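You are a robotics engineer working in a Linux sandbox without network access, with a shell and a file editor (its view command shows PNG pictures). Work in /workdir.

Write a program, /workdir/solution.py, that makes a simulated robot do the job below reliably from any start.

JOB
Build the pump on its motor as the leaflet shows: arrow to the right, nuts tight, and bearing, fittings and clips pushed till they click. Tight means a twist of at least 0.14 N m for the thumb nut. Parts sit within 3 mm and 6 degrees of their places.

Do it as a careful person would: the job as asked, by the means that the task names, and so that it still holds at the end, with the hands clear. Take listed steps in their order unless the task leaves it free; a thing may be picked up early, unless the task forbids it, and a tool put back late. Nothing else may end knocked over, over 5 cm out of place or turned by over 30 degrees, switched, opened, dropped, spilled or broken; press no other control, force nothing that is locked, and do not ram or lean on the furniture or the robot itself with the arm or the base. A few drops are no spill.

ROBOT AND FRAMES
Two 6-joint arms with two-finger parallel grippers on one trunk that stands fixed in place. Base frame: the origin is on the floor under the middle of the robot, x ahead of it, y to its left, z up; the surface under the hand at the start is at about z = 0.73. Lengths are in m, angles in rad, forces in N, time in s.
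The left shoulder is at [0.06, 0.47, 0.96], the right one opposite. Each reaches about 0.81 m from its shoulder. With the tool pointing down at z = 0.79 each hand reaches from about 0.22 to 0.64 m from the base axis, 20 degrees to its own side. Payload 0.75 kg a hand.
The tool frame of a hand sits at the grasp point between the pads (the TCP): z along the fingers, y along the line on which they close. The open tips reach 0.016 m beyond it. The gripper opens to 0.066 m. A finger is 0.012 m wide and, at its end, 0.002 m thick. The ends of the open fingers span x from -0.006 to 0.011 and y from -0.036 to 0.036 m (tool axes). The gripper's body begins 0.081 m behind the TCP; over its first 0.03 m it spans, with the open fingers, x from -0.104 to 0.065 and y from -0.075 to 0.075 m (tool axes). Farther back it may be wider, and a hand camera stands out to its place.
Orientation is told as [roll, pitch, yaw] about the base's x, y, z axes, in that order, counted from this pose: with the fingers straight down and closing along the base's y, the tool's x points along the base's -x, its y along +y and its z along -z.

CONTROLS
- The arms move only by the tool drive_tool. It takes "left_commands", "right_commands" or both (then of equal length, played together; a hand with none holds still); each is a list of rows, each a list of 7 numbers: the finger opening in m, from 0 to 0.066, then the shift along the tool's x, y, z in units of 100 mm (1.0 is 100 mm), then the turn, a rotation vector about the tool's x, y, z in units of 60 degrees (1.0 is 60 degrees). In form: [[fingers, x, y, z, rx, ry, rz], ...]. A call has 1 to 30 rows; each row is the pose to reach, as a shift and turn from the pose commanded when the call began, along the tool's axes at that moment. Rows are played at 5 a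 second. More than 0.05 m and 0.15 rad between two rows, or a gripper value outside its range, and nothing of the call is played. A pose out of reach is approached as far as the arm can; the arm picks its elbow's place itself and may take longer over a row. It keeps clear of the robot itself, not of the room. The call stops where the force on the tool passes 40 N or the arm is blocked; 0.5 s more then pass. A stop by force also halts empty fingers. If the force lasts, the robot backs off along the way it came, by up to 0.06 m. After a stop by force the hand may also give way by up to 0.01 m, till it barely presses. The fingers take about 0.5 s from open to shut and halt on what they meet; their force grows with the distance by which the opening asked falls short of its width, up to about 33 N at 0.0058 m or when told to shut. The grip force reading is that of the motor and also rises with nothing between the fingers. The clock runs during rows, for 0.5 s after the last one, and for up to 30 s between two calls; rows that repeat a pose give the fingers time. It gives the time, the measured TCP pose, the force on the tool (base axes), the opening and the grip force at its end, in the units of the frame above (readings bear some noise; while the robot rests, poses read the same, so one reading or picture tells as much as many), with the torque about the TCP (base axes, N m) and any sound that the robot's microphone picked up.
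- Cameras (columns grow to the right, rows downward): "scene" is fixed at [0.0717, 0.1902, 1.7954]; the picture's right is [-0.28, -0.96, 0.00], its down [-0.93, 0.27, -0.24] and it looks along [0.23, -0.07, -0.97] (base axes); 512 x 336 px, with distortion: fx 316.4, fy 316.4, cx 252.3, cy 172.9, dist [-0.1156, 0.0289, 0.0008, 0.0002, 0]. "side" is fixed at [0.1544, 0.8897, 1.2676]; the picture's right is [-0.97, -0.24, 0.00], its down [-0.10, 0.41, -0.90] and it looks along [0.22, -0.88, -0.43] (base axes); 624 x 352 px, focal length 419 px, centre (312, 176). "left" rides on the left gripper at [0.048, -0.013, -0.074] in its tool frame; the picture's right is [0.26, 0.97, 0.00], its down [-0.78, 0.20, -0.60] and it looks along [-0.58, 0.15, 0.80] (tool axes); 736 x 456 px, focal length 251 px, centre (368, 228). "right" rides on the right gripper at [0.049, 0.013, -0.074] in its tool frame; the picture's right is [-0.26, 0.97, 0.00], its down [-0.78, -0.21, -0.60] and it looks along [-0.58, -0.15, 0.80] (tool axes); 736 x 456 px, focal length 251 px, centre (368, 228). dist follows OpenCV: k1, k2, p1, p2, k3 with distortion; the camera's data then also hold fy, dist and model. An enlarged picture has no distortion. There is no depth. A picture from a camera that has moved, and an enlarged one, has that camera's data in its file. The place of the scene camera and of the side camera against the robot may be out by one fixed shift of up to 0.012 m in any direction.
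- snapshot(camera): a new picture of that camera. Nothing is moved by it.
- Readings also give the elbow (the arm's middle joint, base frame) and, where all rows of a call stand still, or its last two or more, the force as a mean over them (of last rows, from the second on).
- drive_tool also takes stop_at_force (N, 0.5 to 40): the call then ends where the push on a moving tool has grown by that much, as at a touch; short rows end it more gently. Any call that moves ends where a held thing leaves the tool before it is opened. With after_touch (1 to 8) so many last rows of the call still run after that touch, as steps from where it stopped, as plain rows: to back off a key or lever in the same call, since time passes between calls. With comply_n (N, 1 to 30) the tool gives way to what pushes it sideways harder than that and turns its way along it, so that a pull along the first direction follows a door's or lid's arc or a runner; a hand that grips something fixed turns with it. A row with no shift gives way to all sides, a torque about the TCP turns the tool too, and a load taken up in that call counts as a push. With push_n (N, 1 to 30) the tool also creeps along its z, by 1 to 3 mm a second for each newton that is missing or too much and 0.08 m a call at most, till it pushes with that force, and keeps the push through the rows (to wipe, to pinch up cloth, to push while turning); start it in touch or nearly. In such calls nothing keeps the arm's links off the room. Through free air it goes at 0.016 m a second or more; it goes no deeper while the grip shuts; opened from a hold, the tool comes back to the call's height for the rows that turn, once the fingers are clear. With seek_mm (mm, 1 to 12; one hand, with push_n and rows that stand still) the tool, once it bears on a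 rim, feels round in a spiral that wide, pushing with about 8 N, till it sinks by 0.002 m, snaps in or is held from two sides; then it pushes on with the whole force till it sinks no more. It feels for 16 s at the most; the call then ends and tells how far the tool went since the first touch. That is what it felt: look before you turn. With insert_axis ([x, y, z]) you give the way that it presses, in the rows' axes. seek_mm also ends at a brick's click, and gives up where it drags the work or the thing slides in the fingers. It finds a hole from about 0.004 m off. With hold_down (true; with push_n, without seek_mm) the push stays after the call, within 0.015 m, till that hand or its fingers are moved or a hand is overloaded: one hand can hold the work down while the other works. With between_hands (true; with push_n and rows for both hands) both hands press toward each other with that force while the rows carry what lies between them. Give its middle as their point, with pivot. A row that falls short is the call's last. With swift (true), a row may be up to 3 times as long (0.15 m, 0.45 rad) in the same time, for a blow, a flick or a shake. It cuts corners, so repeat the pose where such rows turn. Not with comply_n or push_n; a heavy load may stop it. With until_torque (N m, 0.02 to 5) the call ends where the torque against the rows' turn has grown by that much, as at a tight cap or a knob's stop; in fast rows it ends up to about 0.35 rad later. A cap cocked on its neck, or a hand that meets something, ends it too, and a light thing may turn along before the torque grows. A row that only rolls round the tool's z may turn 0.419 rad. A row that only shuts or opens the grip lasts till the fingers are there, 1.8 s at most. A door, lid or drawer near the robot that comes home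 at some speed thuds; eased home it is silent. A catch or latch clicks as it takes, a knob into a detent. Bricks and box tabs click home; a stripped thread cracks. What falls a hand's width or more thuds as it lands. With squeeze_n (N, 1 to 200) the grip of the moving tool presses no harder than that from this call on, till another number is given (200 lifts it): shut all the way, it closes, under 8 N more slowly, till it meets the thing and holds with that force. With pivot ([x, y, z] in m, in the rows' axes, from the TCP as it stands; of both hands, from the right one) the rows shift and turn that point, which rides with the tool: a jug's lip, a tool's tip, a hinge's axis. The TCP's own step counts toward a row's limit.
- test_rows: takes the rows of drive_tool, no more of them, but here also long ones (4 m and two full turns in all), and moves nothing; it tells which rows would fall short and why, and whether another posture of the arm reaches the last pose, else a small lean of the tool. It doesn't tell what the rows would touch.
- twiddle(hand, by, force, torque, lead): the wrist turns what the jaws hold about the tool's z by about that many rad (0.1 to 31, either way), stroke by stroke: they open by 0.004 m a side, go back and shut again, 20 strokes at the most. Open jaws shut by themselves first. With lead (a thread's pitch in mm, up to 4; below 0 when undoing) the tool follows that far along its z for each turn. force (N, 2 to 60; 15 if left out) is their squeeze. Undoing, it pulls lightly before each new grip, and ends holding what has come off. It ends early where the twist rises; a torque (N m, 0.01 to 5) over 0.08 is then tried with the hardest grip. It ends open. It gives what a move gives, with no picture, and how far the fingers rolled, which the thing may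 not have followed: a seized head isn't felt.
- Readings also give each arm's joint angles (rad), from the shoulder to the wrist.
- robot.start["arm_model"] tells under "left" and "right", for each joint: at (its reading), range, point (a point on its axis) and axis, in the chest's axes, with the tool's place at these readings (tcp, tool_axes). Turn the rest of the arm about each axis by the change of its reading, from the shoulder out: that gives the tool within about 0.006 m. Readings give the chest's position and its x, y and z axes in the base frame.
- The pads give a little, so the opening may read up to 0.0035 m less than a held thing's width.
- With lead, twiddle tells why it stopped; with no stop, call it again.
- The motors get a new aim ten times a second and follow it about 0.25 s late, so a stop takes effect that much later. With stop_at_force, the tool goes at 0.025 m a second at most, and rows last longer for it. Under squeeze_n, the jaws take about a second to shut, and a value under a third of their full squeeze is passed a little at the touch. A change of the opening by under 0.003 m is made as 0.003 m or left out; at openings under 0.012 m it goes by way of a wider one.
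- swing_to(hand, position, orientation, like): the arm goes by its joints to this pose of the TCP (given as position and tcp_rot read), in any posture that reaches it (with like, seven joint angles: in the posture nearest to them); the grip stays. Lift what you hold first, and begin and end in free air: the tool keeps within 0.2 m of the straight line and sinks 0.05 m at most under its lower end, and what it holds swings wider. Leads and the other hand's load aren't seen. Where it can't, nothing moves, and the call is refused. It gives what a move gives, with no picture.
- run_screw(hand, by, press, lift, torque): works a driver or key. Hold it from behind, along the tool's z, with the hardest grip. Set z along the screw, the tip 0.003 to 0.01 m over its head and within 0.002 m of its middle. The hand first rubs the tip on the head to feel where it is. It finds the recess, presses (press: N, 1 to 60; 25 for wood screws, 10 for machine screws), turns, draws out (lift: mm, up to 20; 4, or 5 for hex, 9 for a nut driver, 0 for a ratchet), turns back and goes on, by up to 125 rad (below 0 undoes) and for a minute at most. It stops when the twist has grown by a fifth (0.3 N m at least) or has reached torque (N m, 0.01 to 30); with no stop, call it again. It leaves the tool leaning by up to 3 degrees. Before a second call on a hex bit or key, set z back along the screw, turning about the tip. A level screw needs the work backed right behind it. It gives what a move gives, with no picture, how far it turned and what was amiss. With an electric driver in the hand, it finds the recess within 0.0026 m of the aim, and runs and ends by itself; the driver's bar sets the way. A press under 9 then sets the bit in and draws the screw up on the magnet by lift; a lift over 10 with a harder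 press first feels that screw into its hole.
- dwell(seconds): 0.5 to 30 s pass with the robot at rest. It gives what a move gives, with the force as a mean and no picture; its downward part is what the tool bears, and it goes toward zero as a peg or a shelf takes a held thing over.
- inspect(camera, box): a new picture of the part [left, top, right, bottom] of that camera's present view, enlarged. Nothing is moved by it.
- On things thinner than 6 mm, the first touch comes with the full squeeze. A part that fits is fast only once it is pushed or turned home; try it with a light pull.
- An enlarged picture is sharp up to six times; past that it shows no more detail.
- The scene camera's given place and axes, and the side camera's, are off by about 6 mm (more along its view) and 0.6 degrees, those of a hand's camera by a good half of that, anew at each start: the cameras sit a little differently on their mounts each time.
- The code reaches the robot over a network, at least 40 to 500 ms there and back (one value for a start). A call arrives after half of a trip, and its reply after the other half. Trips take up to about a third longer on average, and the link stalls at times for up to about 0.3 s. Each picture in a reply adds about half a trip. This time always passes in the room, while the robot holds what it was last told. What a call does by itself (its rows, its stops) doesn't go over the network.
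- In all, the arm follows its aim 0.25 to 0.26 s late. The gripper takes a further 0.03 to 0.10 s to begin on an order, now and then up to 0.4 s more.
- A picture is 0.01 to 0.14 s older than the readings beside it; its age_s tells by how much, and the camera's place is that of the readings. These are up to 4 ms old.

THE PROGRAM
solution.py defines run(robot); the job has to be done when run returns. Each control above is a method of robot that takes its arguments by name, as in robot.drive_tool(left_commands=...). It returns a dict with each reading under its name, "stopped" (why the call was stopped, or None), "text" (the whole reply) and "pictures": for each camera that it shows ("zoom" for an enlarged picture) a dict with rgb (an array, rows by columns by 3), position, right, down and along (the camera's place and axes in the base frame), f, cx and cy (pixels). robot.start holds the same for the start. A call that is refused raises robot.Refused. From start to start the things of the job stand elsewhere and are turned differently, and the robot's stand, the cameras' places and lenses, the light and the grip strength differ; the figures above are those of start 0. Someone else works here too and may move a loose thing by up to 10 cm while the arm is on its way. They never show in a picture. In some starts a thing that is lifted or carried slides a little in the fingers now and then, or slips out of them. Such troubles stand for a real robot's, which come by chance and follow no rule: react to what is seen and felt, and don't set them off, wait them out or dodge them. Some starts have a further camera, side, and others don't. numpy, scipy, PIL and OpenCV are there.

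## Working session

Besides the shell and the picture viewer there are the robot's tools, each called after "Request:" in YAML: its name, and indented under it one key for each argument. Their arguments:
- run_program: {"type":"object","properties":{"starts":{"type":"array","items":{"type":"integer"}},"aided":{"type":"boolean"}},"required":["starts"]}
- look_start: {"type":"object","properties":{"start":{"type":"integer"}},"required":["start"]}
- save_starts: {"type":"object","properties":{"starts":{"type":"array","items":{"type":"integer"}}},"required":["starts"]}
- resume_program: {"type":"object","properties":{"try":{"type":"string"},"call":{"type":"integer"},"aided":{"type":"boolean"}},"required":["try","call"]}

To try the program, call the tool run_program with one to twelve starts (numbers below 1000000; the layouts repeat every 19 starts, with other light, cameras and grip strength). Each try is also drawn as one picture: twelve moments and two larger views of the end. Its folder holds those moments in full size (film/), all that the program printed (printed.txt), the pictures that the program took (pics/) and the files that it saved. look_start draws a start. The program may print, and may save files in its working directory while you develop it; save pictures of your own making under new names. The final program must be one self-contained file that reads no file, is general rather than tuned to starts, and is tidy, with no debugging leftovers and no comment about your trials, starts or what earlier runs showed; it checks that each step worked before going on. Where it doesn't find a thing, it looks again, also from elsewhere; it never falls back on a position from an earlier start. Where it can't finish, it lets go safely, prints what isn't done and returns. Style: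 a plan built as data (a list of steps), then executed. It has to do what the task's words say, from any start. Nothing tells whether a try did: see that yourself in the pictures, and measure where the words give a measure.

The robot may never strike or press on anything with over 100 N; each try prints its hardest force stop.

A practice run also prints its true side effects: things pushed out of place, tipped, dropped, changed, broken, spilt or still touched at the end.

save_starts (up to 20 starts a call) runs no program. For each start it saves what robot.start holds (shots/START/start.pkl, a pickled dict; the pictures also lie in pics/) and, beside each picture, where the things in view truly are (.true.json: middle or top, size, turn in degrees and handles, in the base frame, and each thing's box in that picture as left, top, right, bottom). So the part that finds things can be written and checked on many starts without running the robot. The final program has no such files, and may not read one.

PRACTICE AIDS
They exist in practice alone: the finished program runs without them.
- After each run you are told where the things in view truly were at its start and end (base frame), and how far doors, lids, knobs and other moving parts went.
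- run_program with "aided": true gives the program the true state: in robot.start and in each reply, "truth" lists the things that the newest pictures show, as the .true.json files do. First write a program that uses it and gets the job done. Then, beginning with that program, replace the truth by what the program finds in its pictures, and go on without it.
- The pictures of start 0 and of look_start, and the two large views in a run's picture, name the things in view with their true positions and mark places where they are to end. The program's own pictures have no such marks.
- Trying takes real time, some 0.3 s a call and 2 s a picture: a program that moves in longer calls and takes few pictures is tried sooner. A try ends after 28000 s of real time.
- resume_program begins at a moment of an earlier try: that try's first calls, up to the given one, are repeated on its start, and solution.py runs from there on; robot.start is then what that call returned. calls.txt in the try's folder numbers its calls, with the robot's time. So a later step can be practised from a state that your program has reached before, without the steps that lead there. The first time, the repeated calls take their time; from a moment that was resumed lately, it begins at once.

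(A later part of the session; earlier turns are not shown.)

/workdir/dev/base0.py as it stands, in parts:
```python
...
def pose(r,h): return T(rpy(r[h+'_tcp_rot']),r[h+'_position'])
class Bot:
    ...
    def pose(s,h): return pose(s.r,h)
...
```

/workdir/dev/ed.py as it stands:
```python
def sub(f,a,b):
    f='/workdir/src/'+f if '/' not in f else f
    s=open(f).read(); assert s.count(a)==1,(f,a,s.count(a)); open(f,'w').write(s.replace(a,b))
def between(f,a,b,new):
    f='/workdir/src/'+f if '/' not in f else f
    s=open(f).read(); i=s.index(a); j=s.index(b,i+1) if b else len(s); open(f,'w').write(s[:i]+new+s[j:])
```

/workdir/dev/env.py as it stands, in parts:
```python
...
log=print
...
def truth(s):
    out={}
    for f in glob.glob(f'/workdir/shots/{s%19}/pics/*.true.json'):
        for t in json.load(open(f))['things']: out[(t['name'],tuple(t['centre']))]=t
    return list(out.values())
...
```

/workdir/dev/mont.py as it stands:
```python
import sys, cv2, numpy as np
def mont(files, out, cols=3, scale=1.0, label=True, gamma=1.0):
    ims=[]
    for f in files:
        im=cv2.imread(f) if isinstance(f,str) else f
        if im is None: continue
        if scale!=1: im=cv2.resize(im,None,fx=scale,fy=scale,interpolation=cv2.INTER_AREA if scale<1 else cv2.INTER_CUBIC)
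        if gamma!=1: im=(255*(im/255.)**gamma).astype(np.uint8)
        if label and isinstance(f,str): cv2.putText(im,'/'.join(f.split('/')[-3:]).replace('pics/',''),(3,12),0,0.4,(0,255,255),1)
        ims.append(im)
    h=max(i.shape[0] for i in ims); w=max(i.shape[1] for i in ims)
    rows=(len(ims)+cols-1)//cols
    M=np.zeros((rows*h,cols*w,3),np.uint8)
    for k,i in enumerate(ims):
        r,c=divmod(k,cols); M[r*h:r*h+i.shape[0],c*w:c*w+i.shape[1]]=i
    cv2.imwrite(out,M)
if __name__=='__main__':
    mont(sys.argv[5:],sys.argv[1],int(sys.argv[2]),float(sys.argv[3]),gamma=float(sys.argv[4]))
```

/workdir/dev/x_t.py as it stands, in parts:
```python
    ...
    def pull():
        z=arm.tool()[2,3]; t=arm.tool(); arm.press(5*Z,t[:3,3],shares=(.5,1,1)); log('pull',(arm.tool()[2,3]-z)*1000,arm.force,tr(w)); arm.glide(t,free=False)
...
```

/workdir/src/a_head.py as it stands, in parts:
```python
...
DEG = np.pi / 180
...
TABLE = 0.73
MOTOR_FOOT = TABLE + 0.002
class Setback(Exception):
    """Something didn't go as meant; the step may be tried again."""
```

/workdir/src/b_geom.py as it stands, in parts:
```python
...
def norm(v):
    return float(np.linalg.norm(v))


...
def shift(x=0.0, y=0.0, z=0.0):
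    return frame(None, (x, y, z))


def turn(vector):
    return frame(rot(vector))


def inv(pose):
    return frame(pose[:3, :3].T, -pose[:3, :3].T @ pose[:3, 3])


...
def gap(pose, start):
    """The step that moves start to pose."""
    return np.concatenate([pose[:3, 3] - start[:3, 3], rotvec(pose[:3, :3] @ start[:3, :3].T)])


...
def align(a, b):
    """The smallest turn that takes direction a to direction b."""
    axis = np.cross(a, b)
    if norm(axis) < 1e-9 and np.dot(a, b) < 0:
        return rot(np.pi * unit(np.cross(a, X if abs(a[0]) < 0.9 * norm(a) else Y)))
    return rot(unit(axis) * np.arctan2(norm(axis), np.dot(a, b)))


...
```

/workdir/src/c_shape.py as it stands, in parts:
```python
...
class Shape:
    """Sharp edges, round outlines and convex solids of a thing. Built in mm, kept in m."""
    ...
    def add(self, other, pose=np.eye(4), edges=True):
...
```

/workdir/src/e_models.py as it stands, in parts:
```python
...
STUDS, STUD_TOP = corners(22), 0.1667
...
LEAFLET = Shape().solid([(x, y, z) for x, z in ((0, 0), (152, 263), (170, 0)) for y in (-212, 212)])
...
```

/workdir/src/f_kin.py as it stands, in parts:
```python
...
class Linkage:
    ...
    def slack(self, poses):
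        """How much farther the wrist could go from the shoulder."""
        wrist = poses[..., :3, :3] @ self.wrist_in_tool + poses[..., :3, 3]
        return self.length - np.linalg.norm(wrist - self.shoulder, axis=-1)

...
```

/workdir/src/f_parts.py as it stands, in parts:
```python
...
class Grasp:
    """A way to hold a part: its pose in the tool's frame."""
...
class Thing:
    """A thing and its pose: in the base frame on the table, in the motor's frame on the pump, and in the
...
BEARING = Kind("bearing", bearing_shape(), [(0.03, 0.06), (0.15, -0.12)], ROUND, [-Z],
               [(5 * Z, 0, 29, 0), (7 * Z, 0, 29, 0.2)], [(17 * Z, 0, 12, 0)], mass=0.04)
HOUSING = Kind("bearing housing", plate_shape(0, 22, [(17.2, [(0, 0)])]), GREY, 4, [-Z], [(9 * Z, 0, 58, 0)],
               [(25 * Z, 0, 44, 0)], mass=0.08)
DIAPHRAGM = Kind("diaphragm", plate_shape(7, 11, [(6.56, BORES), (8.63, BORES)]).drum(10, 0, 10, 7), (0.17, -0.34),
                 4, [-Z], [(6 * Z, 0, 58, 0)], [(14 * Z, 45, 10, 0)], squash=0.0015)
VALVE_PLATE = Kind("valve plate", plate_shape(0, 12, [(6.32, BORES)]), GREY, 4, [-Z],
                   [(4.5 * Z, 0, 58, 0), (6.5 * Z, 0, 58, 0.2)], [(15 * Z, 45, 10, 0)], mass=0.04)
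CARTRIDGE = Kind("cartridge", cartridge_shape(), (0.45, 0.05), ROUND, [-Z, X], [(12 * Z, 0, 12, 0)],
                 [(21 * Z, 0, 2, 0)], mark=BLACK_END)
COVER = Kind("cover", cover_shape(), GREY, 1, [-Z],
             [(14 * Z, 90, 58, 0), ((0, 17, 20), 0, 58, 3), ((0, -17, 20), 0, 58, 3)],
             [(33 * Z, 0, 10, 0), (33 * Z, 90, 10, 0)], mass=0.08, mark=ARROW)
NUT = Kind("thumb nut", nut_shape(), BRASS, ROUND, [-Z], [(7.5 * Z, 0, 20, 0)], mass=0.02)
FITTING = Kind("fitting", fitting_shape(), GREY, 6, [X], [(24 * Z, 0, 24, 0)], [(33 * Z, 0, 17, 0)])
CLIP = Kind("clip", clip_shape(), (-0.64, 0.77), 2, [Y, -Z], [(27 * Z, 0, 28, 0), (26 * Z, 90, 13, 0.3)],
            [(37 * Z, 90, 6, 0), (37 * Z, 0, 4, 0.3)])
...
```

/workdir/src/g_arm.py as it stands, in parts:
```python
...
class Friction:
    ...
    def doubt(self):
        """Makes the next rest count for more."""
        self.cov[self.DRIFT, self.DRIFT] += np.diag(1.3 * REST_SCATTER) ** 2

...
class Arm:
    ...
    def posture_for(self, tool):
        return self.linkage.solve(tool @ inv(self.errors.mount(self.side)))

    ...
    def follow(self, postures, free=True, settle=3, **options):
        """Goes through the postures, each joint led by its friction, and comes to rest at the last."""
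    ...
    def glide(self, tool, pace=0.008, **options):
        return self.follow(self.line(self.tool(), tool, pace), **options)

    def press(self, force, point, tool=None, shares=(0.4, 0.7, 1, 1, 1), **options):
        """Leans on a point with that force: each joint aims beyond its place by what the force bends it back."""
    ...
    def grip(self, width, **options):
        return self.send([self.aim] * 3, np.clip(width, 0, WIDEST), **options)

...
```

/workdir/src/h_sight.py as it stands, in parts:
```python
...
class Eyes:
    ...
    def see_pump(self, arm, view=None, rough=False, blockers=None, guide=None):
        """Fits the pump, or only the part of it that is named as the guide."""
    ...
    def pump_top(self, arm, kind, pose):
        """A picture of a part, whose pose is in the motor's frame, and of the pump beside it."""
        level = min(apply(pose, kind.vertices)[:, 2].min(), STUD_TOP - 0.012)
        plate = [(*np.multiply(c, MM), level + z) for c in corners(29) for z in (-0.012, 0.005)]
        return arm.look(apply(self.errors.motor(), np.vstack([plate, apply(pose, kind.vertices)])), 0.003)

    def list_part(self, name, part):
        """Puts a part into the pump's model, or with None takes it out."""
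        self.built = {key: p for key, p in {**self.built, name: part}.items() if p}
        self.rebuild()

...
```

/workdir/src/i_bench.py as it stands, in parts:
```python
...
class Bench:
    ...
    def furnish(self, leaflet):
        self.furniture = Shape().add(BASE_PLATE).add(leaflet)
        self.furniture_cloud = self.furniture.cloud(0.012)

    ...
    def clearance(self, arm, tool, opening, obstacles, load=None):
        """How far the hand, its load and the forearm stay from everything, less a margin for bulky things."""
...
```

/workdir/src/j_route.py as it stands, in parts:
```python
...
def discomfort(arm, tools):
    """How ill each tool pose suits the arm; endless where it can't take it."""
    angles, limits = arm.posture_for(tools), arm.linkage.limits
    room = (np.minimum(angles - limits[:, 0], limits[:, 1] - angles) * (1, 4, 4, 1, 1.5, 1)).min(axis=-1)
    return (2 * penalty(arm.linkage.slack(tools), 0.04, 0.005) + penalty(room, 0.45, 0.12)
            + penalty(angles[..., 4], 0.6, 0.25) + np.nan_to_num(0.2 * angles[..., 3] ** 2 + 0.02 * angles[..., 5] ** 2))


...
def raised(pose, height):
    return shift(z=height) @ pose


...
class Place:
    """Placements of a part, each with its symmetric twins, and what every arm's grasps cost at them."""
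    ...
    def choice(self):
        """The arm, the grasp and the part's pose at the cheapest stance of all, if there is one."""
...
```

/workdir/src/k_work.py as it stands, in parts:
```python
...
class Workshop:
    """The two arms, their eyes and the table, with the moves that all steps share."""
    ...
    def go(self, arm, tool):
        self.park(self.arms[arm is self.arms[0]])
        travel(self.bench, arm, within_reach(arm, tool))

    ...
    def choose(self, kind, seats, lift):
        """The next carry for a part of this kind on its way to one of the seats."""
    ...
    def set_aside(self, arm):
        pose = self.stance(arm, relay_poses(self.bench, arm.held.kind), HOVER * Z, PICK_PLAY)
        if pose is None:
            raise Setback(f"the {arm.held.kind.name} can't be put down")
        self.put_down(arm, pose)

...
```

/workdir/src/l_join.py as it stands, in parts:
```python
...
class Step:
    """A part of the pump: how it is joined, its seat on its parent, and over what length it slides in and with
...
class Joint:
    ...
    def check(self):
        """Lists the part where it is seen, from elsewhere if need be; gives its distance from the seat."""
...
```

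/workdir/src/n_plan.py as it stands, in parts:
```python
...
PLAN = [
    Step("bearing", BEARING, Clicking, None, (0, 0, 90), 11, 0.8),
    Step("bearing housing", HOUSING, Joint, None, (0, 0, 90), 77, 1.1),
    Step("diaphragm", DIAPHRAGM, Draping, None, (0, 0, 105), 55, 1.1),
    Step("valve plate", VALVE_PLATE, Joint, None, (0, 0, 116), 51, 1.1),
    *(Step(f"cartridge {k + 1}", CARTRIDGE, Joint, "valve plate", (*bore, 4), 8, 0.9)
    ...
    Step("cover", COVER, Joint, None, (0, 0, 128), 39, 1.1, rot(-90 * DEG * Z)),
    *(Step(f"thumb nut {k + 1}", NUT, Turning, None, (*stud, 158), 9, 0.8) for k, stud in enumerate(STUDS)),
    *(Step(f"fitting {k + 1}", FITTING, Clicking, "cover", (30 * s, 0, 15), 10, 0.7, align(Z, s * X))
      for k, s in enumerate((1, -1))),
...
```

View /workdir/dev/m.png

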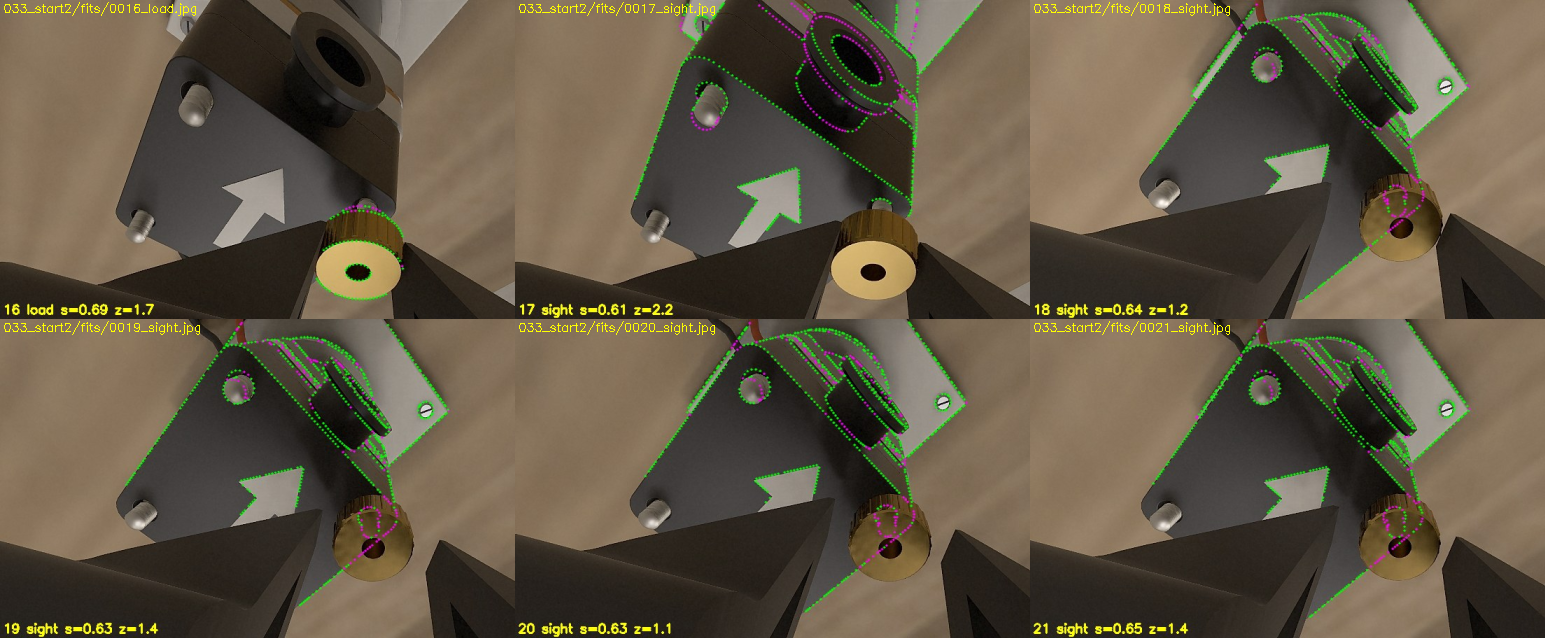

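```bash
cd /workdir; cat dev/t30.py; sed -n 1,108p dev/env.py
```

```text
from env import *
M=pickle.load(open('motors.pkl','rb'))
KN={'drive bearing':BEARING,'bearing housing':HOUSING,'pump diaphragm':DIAPHRAGM,'valve plate':VALVE_PLATE,'valve cartridge':CARTRIDGE,'pump cover':COVER,'thumb nut':NUT,'port fitting':FITTING,'port clip':CLIP}
class R: pass
def world(s):
    r=R(); r.start=pickle.load(open(f'../shots/{s}/start.pkl','rb')); E=Errors(); E.motor_guess=shift(*M[s][:2,3],TABLE)
    arms=[Arm(r,h,E) for h in HANDS]; eyes=Eyes(E); b=Bench(eyes); b.furnish(Shape().add(LEAFLET,shift(M[s][0,3]+.225,M[s][1,3],TABLE)))
    for t in truth(s):
        k=KN[t['name']]; rest=k.rests[0] if k not in(CARTRIDGE,CLIP) else k.rests[(t['tilt']==90)==(k is CARTRIDGE)]
        b.things.append(Thing(k,shift(*t['centre'][:2],t['foot_top_z'][0] if t['foot_top_z'][0]>.73 else TABLE)@turn(t['yaw']*DEG*Z)@rest))
    return arms,eyes,b
def at(x=0,y=0,z=0,R=None): return frame(R,np.array([x,y,z])*MM)
STEPS=[(BEARING,at(z=90),(0,0,.085)),(HOUSING,at(z=90),(0,0,.085)),(DIAPHRAGM,at(z=106),(0,0,.06)),(VALVE_PLATE,at(z=115),(0,0,.06))]
STEPS+=[(CARTRIDGE,at(x,y,119),(0,0,.055)) for x,y in((16,0),(0,16),(0,-16),(-16,0))]+[(COVER,at(z=127,R=rot(-90*DEG*Z)),(0,0,.05))]
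STEPS+=[(NUT,at(x,y,157),(0,0,.02)) for x,y in STUDS]+[(FITTING,at(0,30*s,142,align(Z,s*Y)),(0,.025*s,0)) for s in(1,-1)]+[(CLIP,at(0,40*s,133),(0,0,.03)) for s in(1,-1)]
if __name__=='__main__':
  for s in map(int,sys.argv[1:]):
    arms,eyes,b=world(s); out=[]; t0=time.time()
    for i,(k,P,lift) in enumerate(STEPS):
        th=[t for t in b.things if t.kind is k]
        if not th:
            th=[Thing(k,shift(.4,-.3 if M[s][1,3]<.1 else -.1,TABLE)@k.rests[0])]; b.things+=th
        txt=k.name[:4]+':'
        for n in range(4):
            src=Place(b,arms,k,[t.pose for t in th],(0,0,.05),.01,th); seat=Place(b,arms,k,[eyes.errors.motor()@P],lift,.004)
            leg=first_leg(src,seat)
            if not leg or leg.cost>RELAY_COST: leg=first_leg(src,seat,Place(b,arms,k,relay_poses(b,k),(0,0,.05),.01))
            if not leg: txt+='FAIL'+('' if np.isfinite(seat.best.min()) else '(seat)')+('' if np.isfinite(src.best.min()) else '(src)'); break
            txt+=f'{leg.arm.side[0]}{leg.grasp.lean/DEG:.0f}'
            if leg.target is seat: txt+=f'={leg.cost:.1f}'; break
            leg.thing.pose=leg.pose; txt+='>'
        b.things.remove(leg.thing if leg else th[0]); eyes.built[i]=Thing(k,P); eyes.rebuild(); out.append(txt)
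    print(s,M[s][:2,3].round(2),' '.join(out),f'{time.time()-t0:.0f}s',flush=True)
import glob,sys,pickle,os,json,time
for _f in sorted(glob.glob('/workdir/src/*.py')):
    exec(compile(open(_f).read(),_f,'exec'),globals())
np.set_printoptions(precision=3,suppress=True,linewidth=170)
sys.path.insert(0,'/workdir/dev')
from mont import mont
def draw(view,items,gamma=0.7,blockers=None):
    im=(255*(view.rgb[:,:,::-1]/255.)**gamma).astype(np.uint8).copy()
    for shape,pose in items:
        t=Trace(shape,pose,view,blockers).search(3)
        if not len(t.points): continue
        m,w=t.misses(pose,1.5)
        for p,ww in zip(t.pixels,w):
            cv2.circle(im,(int(p[0]*16),int(p[1]*16)),20,(0,255,0) if ww>0.3 else (255,0,255),-1,cv2.LINE_AA,4)
    return im
def loadlog(n):
    d=glob.glob(f'/workdir/runs/{n:03d}_*')[0]
    return pickle.load(open(d+'/log.pkl','rb'))
def zooms(log): return [r['pictures']['zoom'] for n,k,r in log if n=='inspect']
def fitparams(build,params,free,views,poses,cov,iters=4,reach=(12,8,5,3,3),blockers=None,sig=2.0):
    """joint fit of shape parameters and one pose per view"""
    params=dict(params); p0=dict(params); pri=list(poses); poses=list(poses); hold=np.linalg.inv(cov)
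    for R in reach:
        sh=build(**params); alts=[build(**{**params,k:params[k]+1e-3}) for k in free]
        n=len(free); N=n+6*len(views)
        data=[]
        for v,P in zip(views,poses):
            t=Trace(sh,P,v,blockers,spacing=3).search(R); eye=apply(inv(P),v.pose[:3,3])
            base=sh.outline(eye)[0]
            D=np.array([(a.outline(eye)[0][t.index]-t.points)/1e-3 if len(a.outline(eye)[0])==len(base) else 0*t.points for a in alts]).reshape(n,len(t.index),3)
            data.append((t,t.points.copy(),D))
        dp=np.zeros(n)
        for scale in np.geomspace(.6*R,max(.25*R,.8),6):
            H=np.zeros((N,N)); g=np.zeros(N); H[:n,:n]+=np.eye(n)/sig**2; g[:n]+=np.array([p0[k]-params[k] for k in free]-dp)/sig**2
            for i,(t,pts,D) in enumerate(data):
                t.points=pts+np.tensordot(dp,D,1); P=poses[i]
                m,w=t.misses(P,scale); J=t.jacobian(P); Jp=np.einsum('ij,kij->ik',J[:,:3]@P[:3,:3],D)
                A=np.zeros((len(m),N)); A[:,:n]=Jp; A[:,n+6*i:n+6*i+6]=J
                H+=(A.T*w)@A/scale**2; g+=(A.T*w)@m/scale**2
                s=slice(n+6*i,n+6*i+6); H[s,s]+=hold; g[s]+=hold@gap(pri[i],P)
            d=np.linalg.solve(H,g); dp+=d[:n]
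            poses=[moved(P,d[n+6*i:n+6*i+6]) for i,P in enumerate(poses)]
        for k,x in zip(free,dp): params[k]+=x
    sd=np.sqrt(np.diag(np.linalg.inv(H))[:n])
    print(', '.join(f'{k}={params[k]:.2f}({s:.2f})' for k,s in zip(free,sd)))
    return params,poses
def fitgen(items,p,free,sig,reach=(12,8,5,3,3),blockers=None,verbose=True):
    """items(p)->[(shape,pose,view)]; numeric fit of the named parameters"""
    p=dict(p); p0=dict(p); s=np.array([sig.get(k,2.) if isinstance(sig,dict) else sig for k in free])
    for R in reach:
        base=items(p); alts=[items({**p,k:p[k]+1e-3}) for k in free]; data=[]
        for i,(sh,P,v) in enumerate(base):
            t=Trace(sh,P,v,blockers,spacing=3).search(R)
            if not len(t.points): continue
            J=np.zeros((len(t.points),len(free))); n0=len(sh.outline(apply(inv(P),v.pose[:3,3]))[0])
            for j,a in enumerate(alts):
                sh2,P2,v2=a[i]; o=sh2.outline(apply(inv(P2),v2.pose[:3,3]))[0]
                if len(o)==n0: J[:,j]=((v2.project(apply(P2,o[t.index]))[0]-t.pixels)*t.normals).sum(1)/1e-3
            data.append((t,P,J,t.offsets.copy()))
        dp=np.zeros(len(free))
        for scale in np.geomspace(.6*R,max(.25*R,.8),7):
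            H=np.diag(1/s**2); g=(np.array([p0[k]-p[k] for k in free])-dp)/s**2; W=[]
            for t,P,J,o in data:
                t.offsets=o-(J@dp)[:,None]; m,w=t.misses(P,scale); H=H+(J.T*w)@J/scale**2; g=g+(J.T*w)@m/scale**2; W.append(w.mean())
            dp+=np.linalg.solve(H,g)
        for k,x in zip(free,dp): p[k]+=x
    sd=np.sqrt(np.diag(np.linalg.inv(H)))
    if verbose: print(', '.join(f'{k}={p[k]:.2f}({x:.2f})' for k,x in zip(free,sd)),'| support',np.round(W,2))
    return p
def P6(p,n): return frame(rot(np.array([p[n+k] for k in 'abc'])*DEG),np.array([p[n+k] for k in 'xyz'])*MM)
def scatter(xs,ys,title='',size=(310,230),cols=None,lines=False):
    im=np.full((size[1],size[0],3),255,np.uint8); xs=np.asarray(xs,float); ys=np.asarray(ys,float)
    x0,x1,y0,y1=xs.min(),xs.max()+1e-9,ys.min(),ys.max()+1e-9
    P=lambda x,y:(int(10+(x-x0)/(x1-x0)*(size[0]-20)),int(size[1]-10-(y-y0)/(y1-y0)*(size[1]-35)))
    cv2.line(im,P(0,y0),P(0,y1),(200,200,200)); cv2.line(im,P(x0,0),P(x1,0),(200,200,200))
    for k,(x,y) in enumerate(zip(xs,ys)):
        cv2.circle(im,P(x,y),2,cols[k] if cols is not None else (0,0,0),-1)
        if lines and k: cv2.line(im,P(xs[k-1],ys[k-1]),P(x,y),(150,150,150))
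    cv2.putText(im,f'{title} x[{x0:.1f},{x1:.1f}] y[{y0:.1f},{y1:.1f}]',(3,12),0,.38,(0,0,180),1); cv2.rectangle(im,(0,0),size,(0,0,0))
    return im
def note(*a): pass
def keep_scan(*a): pass
log=print
def unpack(p):
    v=object.__new__(View); v.__dict__.update(rgb=cv2.imdecode(p[0],1),f=p[1],centre=p[2],pose=p[3],size=np.array([736,456]),cache={}); return v
def truth(s):
    out={}
    for f in glob.glob(f'/workdir/shots/{s%19}/pics/*.true.json'):
        for t in json.load(open(f))['things']: out[(t['name'],tuple(t['centre']))]=t
    return list(out.values())
def pic(run,n):
    f=glob.glob(f'/workdir/runs/{run}/pics/{n:03d}_*.png')[0]; d=json.load(open(f[:-3]+'json')); d['rgb']=cv2.imread(f)[:,:,::-1].copy()
    return d
KN={k.name:k for k in KINDS}
def trace_move(*a): pass
def state(path):
    class R: pass
    d=pickle.load(open(path,'rb')); r=R(); r.start=d['start']; w=Workshop(r); T=lambda t:t and Thing(KN[t[0]],t[1],t[2])
    w.errors.__dict__.update(d['E']); w.bench.things=[T(t) for t in d['things']]; w.eyes.built={k:T(t) for k,t in d['built'].items()}; w.eyes.rebuild()
    if d['leaflet']: w.bench.furnish(Shape().solid(d['leaflet'][0]/MM))
    for a,x in zip(w.arms,d['arms']): a.friction.__dict__.update(x['fr']); a.aim,a.jaws,a.camera,a.held=x['aim'],x['jaws'],x['camera'],T(x['held'])
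    return w
def on_pump(w,run,n,shape=None):
    """view posed in the motor frame"""
    v=View(pic(run,n)); M=w.errors.motor()
    f=locate(shape or w.eyes.pump,[v],[moved(M,(0,0,0,*t)) for t in tilts(4*DEG)],spread(.03,5*DEG),.04,tries=6)
    return v.placed(inv(f.pose)@v.pose),f.support
def setback(w,e): print('SETBACK',e)
```

```bash
cd /workdir; cat > src/m_screw.py <<'EOF'
# ---------------------------------------------------------------- turning a nut

STROKE_STEP = 7 * DEG
STROKE_HOLDS = [Grasp(7.5 * Z, 0, 20, 0, lean * DEG, 0).pose for lean in (0, 6, 12, 18, 24, 30, 36)]
STROKE_OPENING = 0.03
PITCH, TURNS = 0.0008, 6.0
TIGHT, WRIST_FRICTION = 0.14, 0.025


class Turning(Joint):
    """The work on a thumb nut: strokes about its stud, which the hand makes at a lean where it must."""

    turns = 0.0

    def height(self):
        return PITCH * max(TURNS - self.turns, 0)

    def at(self, hold, angles, sunk=0.0):
        """The tool's poses for a hold on the nut, so far clockwise."""
        return self.world(self.height() - sunk) @ np.array([turn(-angle * Z) for angle in angles]) @ inv(hold)

    def sweep(self, arm, hold):
        """The angles of the longest stroke that the arm can make with this hold."""
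        angles, obstacles = np.arange(-2 * np.pi, 2 * np.pi, STROKE_STEP), self.shop.bench.obstacles()
        tools = self.at(hold, angles)
        free = (discomfort(arm, tools) < 2.2) & (arm.linkage.slack(tools) > 0.012)
        free[1:] &= np.abs(np.diff(arm.posture_for(tools), axis=0)).max(axis=1) < 3 * STROKE_STEP
        free[free] = [self.shop.bench.clearance(arm, tool, STROKE_OPENING, obstacles) > 0.002 for tool in tools[free]]
        runs = [list(run) for good, run in itertools.groupby(range(len(angles)), free.__getitem__) if good]
        return angles[max(runs, key=len, default=[])]

    def swing(self, hold, angles, sunk=0.0):
        self.turns += len(angles) * STROKE_STEP / (2 * np.pi)
        return self.arm.follow(self.arm.posture_for(self.at(hold, angles, sunk)), free=False, settle=0)

    def twist(self, readings=1):
        """The torque with which the nut holds back the hand, from the wrist's last joint."""
        arm, axis = self.arm, self.arm.tool()[:3, 2]
        torques = [arm.torque] + [self.shop.robot.dwell(seconds=0.5)[f"{arm.side}_torque"] for _ in range(readings - 1)]
        log("   twist", round(self.turns, 2), np.array(torques) @ axis / (self.world()[:3, 2] @ axis) * 100, arm.force, tr(self.shop))
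        return np.mean(torques, axis=0) @ axis / (self.world()[:3, 2] @ axis) - WRIST_FRICTION

    def fetch(self):
        super().fetch()
        self.turns = 0.0
        angles = self.sweep(self.arm, self.arm.held.pose)
        if len(angles) < 4:
            self.shop.set_aside(self.arm)
            raise Setback(f"the {self.step.name} can't be turned in this grasp")
        self.seat = self.seat @ turn(-angles[1] * Z)

    def drive(self):
        """Starts the nut on its thread and tries it with a light pull."""
        arm, hold = self.arm, self.arm.held.pose
        self.inside = False
        angles = self.sweep(arm, hold)
        angles = angles[(angles > 0) & (angles.min(initial=1) < 4 * STROKE_STEP)]
        if not len(angles) or self.swing(hold, angles, 0.003):
            raise Setback(f"the {self.step.name} can't be turned on its stud")
        before = arm.tool()
        arm.press(3 * Z, before[:3, 3], raised(before, 0.002), (0.5, 1, 1))
        log("   pull", len(angles), (arm.tool()[2, 3] - before[2, 3]) * 1000, arm.force, tr(self.shop))
        if arm.tool()[2, 3] - before[2, 3] > 0.003:
            raise Setback(f"the {self.step.name} hasn't taken the thread")
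        self.inside = True

    def take(self, hold, angle):
        """Shuts the fingers on the nut where a stroke begins."""
        arm = self.arm
        self.eyes.list_part(self.step.name, Thing(self.kind, self.place @ shift(z=self.height())))
        for _ in range(4):
            self.eyes.see_pump(arm, self.eyes.pump_top(arm, self.kind, self.place))
            tool = self.at(hold, [angle])[0]
            if norm(gap(arm.tool(), tool)[:3]) < 0.0022:
                break
            arm.friction.doubt()
            arm.glide(tool)
        arm.grip(0)
        if arm.opening < 0.015:
            raise Setback(f"the fingers don't find the {self.step.name}")

    def stroke(self, hold, angles):
        """One stroke and the way back; gives the twist if the nut held back."""
        arm, done, twist = self.arm, 1, None
        self.take(hold, angles[0])
        while done < len(angles) and twist is None:
            part = angles[done:done + (15 if self.turns < TURNS - 0.7 else 4)]
            done += len(part)
            if self.swing(hold, part) or self.twist() > 0.1:
                twist = self.twist(3)
        arm.grip(STROKE_OPENING)
        if arm.follow(arm.posture_for(self.at(hold, angles[:done][::-1])), settle=1):
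            raise Setback(f"the hand was stopped beside the {self.step.name}")
        return twist

    def finish(self):
        """Turns the nut till three strokes in a row find it tight."""
        self.arm, hold, angles = max(((arm, hold, self.sweep(arm, hold)) for arm in self.shop.arms for hold in STROKE_HOLDS),
                                     key=lambda way: len(way[2]) * abs(way[1][2, 2]))
        log("   STROKES", self.arm.side, np.arccos(-hold[2, 2]) / DEG, len(angles))
        if len(angles) < 5:
            raise Setback(f"no hand can turn the {self.step.name}")
        self.arm.grip(STROKE_OPENING)
        self.shop.go(self.arm, raised(self.at(hold, angles[:1])[0], 0.025))
        twists = []
        while len(twists) < 3 or min(twists[-3:]) < TIGHT:
            if self.turns > TURNS + 2.5:
                raise Setback(f"the {self.step.name} doesn't get tight")
            twists.append(self.stroke(hold, angles) or 0)
        self.arm.glide(raised(self.arm.tool(), 0.025))
        log("   TIGHT", np.round(twists, 3), self.turns)
        if self.check() > 0.003:
            raise Setback(f"the {self.step.name} stands proud of the cover")
EOF
cat >> dev/hook.py <<'EOF'
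def tr(w,name='nut',z=.85):
    return [(x['centre'],x['yaw'],x['tilt']) for x in getattr(w.robot,'truth',[]) if name in x['name'] and x['centre'][2]>z]
EOF
cat > dev/t44.py <<'EOF'
from env import *
M=pickle.load(open('motors.pkl','rb'))
TN={'drive bearing':BEARING,'bearing housing':HOUSING,'pump diaphragm':DIAPHRAGM,'valve plate':VALVE_PLATE,'valve cartridge':CARTRIDGE,'pump cover':COVER,'thumb nut':NUT,'port fitting':FITTING,'port clip':CLIP}
class R: pass
def world(s):
    r=R(); r.start=pickle.load(open(f'../shots/{s}/start.pkl','rb')); w=Workshop(r); w.errors.motor_guess=shift(*M[s][:2,3],MOTOR_FOOT)
    b=w.bench; b.furnish(Shape().add(LEAFLET,shift(M[s][0,3]+.225,M[s][1,3],TABLE)))
    for t in truth(s):
        if t['name'] not in TN: continue
        k=TN[t['name']]; rest=k.rests[0] if k not in(CARTRIDGE,CLIP) else k.rests[(t['tilt']==90)==(k is CARTRIDGE)]
        b.things.append(Thing(k,shift(*t['centre'][:2],t['foot_top_z'][0] if t['foot_top_z'][0]>.73 else TABLE)@turn(t['yaw']*DEG*Z)@rest))
    return w
def lean(arm,tool): return f'{np.arctan2(-tool[2,0],-tool[2,2])/DEG:.0f}/{np.arcsin(tool[2,1])/DEG:.0f}'
if __name__=='__main__':
  which=eval(sys.argv[1])
  for s in map(int,sys.argv[2:]):
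    w=world(s); b=w.bench; out=[]; t0=time.time(); log=lambda *a:None
    for i,step in enumerate(PLAN):
        j=step.joint(w,step); k=step.kind; th=[t for t in b.things if t.kind is k]; leg=None
        if not th:
            th=[Thing(k,shift(.4,-.3 if M[s][1,3]<.1 else -.1,TABLE)@k.rests[0])]; b.things+=th
        if i in which:
          txt=k.name.split()[-1][:4]+':'
          for n in range(4):
            try: leg=w.choose(k,[j.world(j.short)],j.world()[:3,2]*j.lead)
            except Setback as e: txt+='FAIL'; leg=None; break
            txt+=f'{leg.arm.side[0]}{lean(leg.arm,leg.pick)}'
            if leg.final: txt+=f'>{lean(leg.arm,leg.pose@inv(leg.grasp.pose))}={leg.cost:.1f}'; break
            leg.thing.pose=leg.pose; txt+='>>'
          if k is NUT and leg:
            txt+=f'[{len(j.sweep(leg.arm,leg.grasp.pose))*7} '+' '.join(f'{max(len(j.sweep(a,H)) for a in w.arms)*7}' for H in STROKE_HOLDS)+']'
          out.append(txt)
        b.things.remove(leg.thing if leg else th[0]); w.eyes.list_part(step.name,Thing(k,j.place))
        if i in which and k.pushes:
            c=Place(b,w.arms,k,[j.world()],.02*j.world()[:3,2],0,grasps=k.pushes).choice()
            out.append('(nopush)' if c is None else f'({c[0].side[0]}{lean(c[0],c[2]@inv(c[1].pose))} w{c[1].width*1000:.0f})')
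    print(s,M[s][:2,3].round(2),' '.join(out),f'{time.time()-t0:.0f}s',flush=True)
EOF
cd dev; (python3 t44.py 'range(9,13)' 0 3 4 5 6 > o1.txt 2>&1 &  python3 t44.py 'range(9,13)' 13 17 1 7 8 > o2.txt 2>&1; wait; cat o1.txt o2.txt)
```

```text
LEG thumb nut left 22 True 0.01 [ 363. -102.  737.] [485.868  17.095 890.   ]
LEG thumb nut right 22 True 0.11 [ 477. -168.  737.] [441.868  17.095 890.   ]
LEG thumb nut right 15 True 0.05 [ 410. -110.  737.] [441.868 -26.905 890.   ]
LEG thumb nut right 22 True 0.17 [ 344. -186.  737.] [485.868 -26.905 890.   ]
0 [ 0.46 -0.  ] nut:l22/0>23/0=0.0[105 0 0 0 84 112 126 126] nut:r23/0>23/0=0.1[112 0 28 126 140 154 154 161] nut:r15/0>15/0=0.0[154 0 105 147 161 161 168 168] nut:r23/0>23/0=0.2[119 0 0 28 105 126 133 140] 4s
LEG thumb nut left 22 True 0.02 [ 281. -135.  737.] [434.216  30.921 890.   ]
LEG thumb nut left 22 True 0.02 [274. -86. 737.] [390.216  30.921 890.   ]
LEG thumb nut right 15 True 0.02 [ 439. -119.  737.] [390.216 -13.079 890.   ]
LEG thumb nut right 15 True 0.06 [ 491. -264.  737.] [434.216 -13.079 890.   ]
3 [0.41 0.01] nut:l23/0>23/0=0.0[168 0 154 168 168 168 168 168] nut:l23/0>23/0=0.0[210 336 336 245 217 210 203 196] nut:r15/0>15/0=0.0[196 336 231 203 196 189 189 189] nut:r15/0>15/0=0.1[140 0 56 126 147 154 161 161] 8s
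LEG thumb nut right 38 True 0.56 [ 600. -127.  737.] [524.347  30.183 890.   ]
LEG thumb nut right 30 True 0.2 [ 555. -116.  737.] [480.347  30.183 890.   ]
LEG thumb nut right 22 True 0.07 [ 468. -112.  737.] [480.347 -13.817 890.   ]
LEG thumb nut right 30 True 0.3 [ 473. -258.  737.] [524.347 -13.817 890.   ]
4 [0.5  0.01] nut:r38/0>38/0=0.6[70 0 0 0 0 77 105 112] nut:r30/0>30/0=0.2[84 0 0 70 112 133 140 140] nut:r23/0>23/0=0.1[105 0 0 0 84 112 126 133] nut:r30/0>30/0=0.3[91 0 0 0 0 56 91 105] 3s
LEG thumb nut right 15 True 0.13 [ 339. -136.  737.] [474.696 -36.008 890.   ]
LEG thumb nut left 22 True 0.03 [ 287. -124.  737.] [430.696 -36.008 890.   ]
LEG thumb nut right 15 True 0.12 [ 294. -171.  737.] [430.696 -80.008 890.   ]
LEG thumb nut right 15 True 0.17 [ 292. -320.  737.] [474.696 -80.008 890.   ]
5 [ 0.45 -0.06] nut:r15/0>15/0=0.1[119 0 0 105 133 147 147 154] nut:l22/0>23/0=0.0[98 126 196 189 182 182 182 175] nut:r15/0>15/0=0.1[266 336 336 287 245 231 217 210] nut:r15/0>15/0=0.2[189 336 196 189 182 182 182 182] 6s
LEG thumb nut right 15 True 0.08 [ 541. -207.  737.] [477.639 -35.93  890.   ]
LEG thumb nut right 15 True 0.04 [ 500. -241.  737.] [433.639 -35.93  890.   ]
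LEG thumb nut right 15 True 0.09 [ 393. -192.  737.] [433.639 -79.93  890.   ]
LEG thumb nut right 15 True 0.13 [ 355. -246.  737.] [477.639 -79.93  890.   ]
6 [ 0.46 -0.06] nut:r15/0>15/0=0.1[119 0 0 91 126 140 147 154] nut:r15/0>15/0=0.0[182 77 182 182 182 182 182 175] nut:r15/0>15/0=0.1[259 343 329 287 245 224 217 210] nut:r15/0>15/0=0.1[182 105 189 182 182 182 182 182] 6s
LEG thumb nut right 22 True 0.16 [ 361. -139.  737.] [482.526 -21.998 890.   ]
LEG thumb nut right 15 True 0.1 [ 387. -224.  737.] [438.526 -21.998 890.   ]
LEG thumb nut right 15 True 0.12 [ 241. -104.  737.] [438.526 -65.998 890.   ]
LEG thumb nut right 15 True 0.14 [ 243. -166.  737.] [482.526 -65.998 890.   ]
13 [ 0.46 -0.04] nut:r23/0>23/0=0.2[119 0 0 14 98 119 133 140] nut:r15/0>15/0=0.1[154 0 91 140 154 161 168 168] nut:r15/0>15/0=0.1[224 336 322 231 217 203 196 196] nut:r15/0>15/0=0.1[154 0 105 147 154 161 168 168] 6s
LEG thumb nut right 22 True 0.12 [358. -69. 737.] [487.348 -33.489 890.   ]
LEG thumb nut right 15 True 0.07 [ 376. -133.  737.] [443.348 -33.489 890.   ]
LEG thumb nut right 15 True 0.08 [ 437. -212.  737.] [443.348 -77.489 890.   ]
LEG thumb nut right 15 True 0.11 [ 384. -225.  737.] [487.348 -77.489 890.   ]
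17 [ 0.47 -0.06] nut:r23/0>23/0=0.1[126 0 0 56 112 126 140 140] nut:r15/0>15/0=0.1[161 0 133 161 168 168 168 168] nut:r15/0>15/0=0.1[238 336 336 252 224 210 210 196] nut:r15/0>15/0=0.1[168 0 140 161 168 168 168 168] 6s
LEG thumb nut right 15 True 0.02 [ 530. -204.  737.] [431.488 -73.454 890.   ]
LEG thumb nut right 15 True 0.07 [ 479. -282.  737.] [387.488 -73.454 890.   ]
LEG thumb nut right 15 True 0.1 [ 388. -226.  737.] [ 387.488 -117.454  890.   ]
LEG thumb nut right 15 True 0.15 [ 230. -190.  737.] [ 431.488 -117.454  890.   ]
1 [ 0.41 -0.1 ] nut:r15/0>15/0=0.0[245 336 336 266 231 217 210 203] nut:r15/0>15/0=0.1[336 336 336 336 322 266 245 238] nut:r15/0>15/0=0.1[329 336 336 329 329 336 315 140] nut:r15/0>15/0=0.1[336 336 336 336 329 273 252 238] 10s
LEG thumb nut right 15 True 0.08 [ 452. -249.  737.] [441.151 -80.566 890.   ]
LEG thumb nut right 15 True 0.14 [ 303. -213.  737.] [397.151 -80.566 890.   ]
LEG thumb nut right 15 True 0.15 [ 246. -218.  737.] [ 397.151 -124.566  890.   ]
LEG thumb nut right 15 True 0.17 [ 279. -320.  737.] [ 441.151 -124.566  890.   ]
7 [ 0.42 -0.1 ] nut:r15/0>15/0=0.1[245 336 336 266 231 217 210 203] nut:r15/0>15/0=0.1[336 336 336 336 308 266 245 238] nut:r15/0>15/0=0.2[329 336 329 329 329 329 301 140] nut:r15/0>15/0=0.2[336 336 336 336 322 266 252 238] 9s
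LEG thumb nut left 15 True 0.03 [320.  20. 737.] [442.575 112.913 890.   ]
LEG thumb nut left 15 True 0.09 [245.  -1. 737.] [398.575 112.913 890.   ]
LEG thumb nut right 22 True 0.15 [438. -12. 737.] [398.575  68.913 890.   ]
LEG thumb nut right 38 True 0.47 [505.  35. 737.] [442.575  68.913 890.   ]
8 [0.42 0.09] nut:l15/0>15/0=0.0[322 336 336 336 280 252 238 224] nut:l15/0>15/0=0.1[336 336 336 336 336 329 287 133] nut:r22/0>23/0=0.2[77 336 336 336 280 252 231 224] nut:r38/0>38/0=0.5[98 336 315 231 210 203 196 189] 8s
```

```bash
cd /workdir; python3 - <<'EOF'
import sys; sys.path.insert(0,'/workdir/dev')
from ed import sub
sub('/workdir/src/n_plan.py','''    *(Step(f"thumb nut {k + 1}", NUT, Turning, None, (*stud, 158), 9, 0.8) for k, stud in enumerate(STUDS)),
    *(Step(f"fitting {k + 1}", FITTING, Clicking, "cover", (30 * s, 0, 15), 10, 0.7, align(Z, s * X))''','''    *(Step(f"thumb nut {k + 1}", NUT, Turning, None, (*STUDS[stud], 158), 9, 0.8)
      for k, stud in enumerate((0, 2, 1, 3))),
    *(Step(f"fitting {k + 1}", FITTING, Clicking, "cover", (30 * s, 0, 15), 10, 0.7, align(Z, s * X))''')
sub('/workdir/dev/t44.py','log=lambda *a:None','globals()["log"]=lambda *a:None')
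EOF
cd dev; (python3 t44.py 'range(13,17)' 0 1 2 3 4 5 6 7 8 9 > o1.txt 2>&1 &  python3 t44.py 'range(13,17)' 10 11 12 13 14 15 16 17 18 > o2.txt 2>&1; wait; cat o1.txt o2.txt | grep -v LEG); ls /workdir/pics | head -20
```

```text
0 [ 0.46 -0.  ] fitt:r-0/-30>-0/-30=1.0 (r68/30 w17) fitt:l-8/30>-8/30=3.1 (l38/-90 w17) clip:r-30/-0>60/0=1.8 (r15/0 w6) clip:r15/-0>>l-30/-0>60/0=1.7 (l23/0 w6) 1s
1 [ 0.41 -0.1 ] fitt:r-0/-30>-0/30=1.0 (r68/30 w17) fitt:l8/-30>8/30=1.0 (l30/-90 w17) clip:r-30/-0>60/0=1.8 (r-0/0 w6) clip:r15/-0>>l-38/-0>52/0=1.7 (r-0/0 w6) 1s
2 [0.45 0.15] fitt:l0/30>0/30=0.9 (r68/30 w17) fitt:l8/30>8/-30=1.2 (l38/-90 w17) clip:r45/-0>>r-30/-0>60/0=1.7 (l-0/0 w6) clip:l-30/-0>60/0=1.8 (l-0/0 w6) 1s
3 [0.41 0.01] fitt:r-0/-30>-0/-30=1.0 (r68/30 w17) fitt:l-0/-30>-0/30=0.9 (l38/-90 w17) clip:r-15/-0>75/0=2.1 (r7/0 w6) clip:r15/-0>>l-38/-0>52/0=1.7 (l7/0 w6) 1s
4 [0.5  0.01] fitt:r-0/-30>-0/-30=0.9 (r68/30 w17) fitt:l-0/-30>-0/30=0.9 (l38/-90 w17) clip:r-23/-0>68/0=1.9 (r30/0 w6) clip:r15/-0>>l-30/-0>60/0=1.6 (l23/0 w6) 1s
5 [ 0.45 -0.06] fitt:r-0/-30>-0/-30=1.0 (r68/30 w17) fitt:l-0/-30>-0/30=0.9 (l38/-90 w17) clip:r-30/-0>60/0=1.8 (r-0/0 w6) clip:r15/-0>>l-38/-0>52/0=1.7 (r23/0 w6) 0s
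6 [ 0.46 -0.06] fitt:r-0/-30>-0/-30=1.0 (r68/30 w17) fitt:l-0/-30>-0/30=0.9 (l38/-90 w17) clip:r-23/-0>68/0=1.8 (r7/0 w6) clip:r15/-0>>l-38/-0>52/0=1.7 (r23/0 w6) 1s
7 [ 0.42 -0.1 ] fitt:r-0/-30>-0/-30=1.0 (r68/30 w17) fitt:l8/-30>8/30=1.0 (l30/-90 w17) clip:FAIL (r-0/0 w6) clip:r15/-0>>l-38/-0>52/0=1.6 (r7/0 w6) 1s
8 [0.42 0.09] fitt:l0/30>0/30=0.9 (r68/30 w17) fitt:r0/30>>l-0/-30>-0/30=1.0 (l38/-90 w17) clip:r-15/-0>75/0=2.4 (l7/0 w6) clip:r15/-0>>l-30/-0>60/0=1.7 (l-0/0 w6) 1s
9 [0.41 0.09] fitt:l0/30>0/30=0.9 (r68/30 w17) fitt:r0/30>>l-0/-30>-0/30=1.0 (l38/-90 w17) clip:r-15/-0>75/0=3.1 (l7/0 w6) clip:r23/-0>>l-15/-0>75/0=2.1 (l-0/0 w6) 1s
10 [ 0.41 -0.11] fitt:r-0/-30>-0/30=0.9 (r68/30 w17) fitt:l8/-30>8/30=1.0 (l30/-90 w17) clip:r-30/-0>60/0=1.8 (r-0/0 w6) clip:r15/-0>>l-38/-0>52/0=1.6 (r-0/0 w6) 0s
11 [ 0.4 -0.1] fitt:r-0/-30>-0/30=0.9 (r68/30 w17) fitt:l8/-30>8/30=1.0 (l30/-90 w17) clip:r-8/-0>82/0=2.5 (r-0/0 w6) clip:r15/-0>>l-38/-0>52/0=1.7 (r-0/0 w6) 1s
12 [0.45 0.15] fitt:l0/30>0/30=1.0 (r68/30 w17) fitt:l15/30>15/-30=1.4 (l38/-90 w17) clip:r-30/-0>60/0=1.7 (l-0/0 w6) clip:l-30/-0>60/0=1.8 (l-0/0 w6) 0s
13 [ 0.46 -0.04] fitt:r-0/-30>-0/-30=0.9 (r68/30 w17) fitt:l-0/-30>-0/30=0.9 (l38/-90 w17) clip:r-30/-0>60/0=1.9 (r7/0 w6) clip:r15/-0>>l-38/-0>52/0=1.7 (r30/0 w6) 0s
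14 [0.42 0.2 ] fitt:l0/30>0/30=0.9 (r68/30 w17) fitt:r0/30>>l-0/-30>-0/-30=0.9 (l38/-90 w17) clip:r-30/-0>60/0=1.7 (l-0/0 w6) clip:l-30/-0>60/0=1.8 (l-0/0 w6) 0s
15 [ 0.5  -0.19] fitt:r-0/-30>-0/-30=0.9 (r68/30 w17) fitt:l-0/-30>>r0/30>0/-30=0.9 (l68/30 w17) clip:r8/-0>-82/0=3.9 (r-0/0 w6) clip:r15/-0>>l-38/-0>>r-7/0>-7/0=1.4 (r-0/0 w6) 2s
16 [ 0.41 -0.08] fitt:r-0/-30>-0/-30=1.0 (r68/30 w17) fitt:l-0/-30>-0/30=0.9 (l30/-90 w17) clip:r-30/-0>60/0=1.9 (r-0/0 w6) clip:r15/-0>>l-38/-0>52/0=1.7 (r7/0 w6) 1s
17 [ 0.47 -0.06] fitt:r-0/-30>-0/-30=0.9 (r68/30 w17) fitt:l15/30>15/30=2.6 (l38/-90 w17) clip:r-8/-0>82/0=2.2 (r7/0 w6) clip:r15/-0>>l-38/-0>52/0=1.6 (r30/0 w6) 1s
18 [ 0.42 -0.09] fitt:r-0/-30>-0/-30=1.0 (r68/30 w17) fitt:l8/-30>8/30=1.0 (l30/-90 w17) clip:r15/0>15/0=0.7 (r-0/0 w6) clip:r15/-0>>l-38/-0>52/0=1.7 (r7/0 w6) 1s
```

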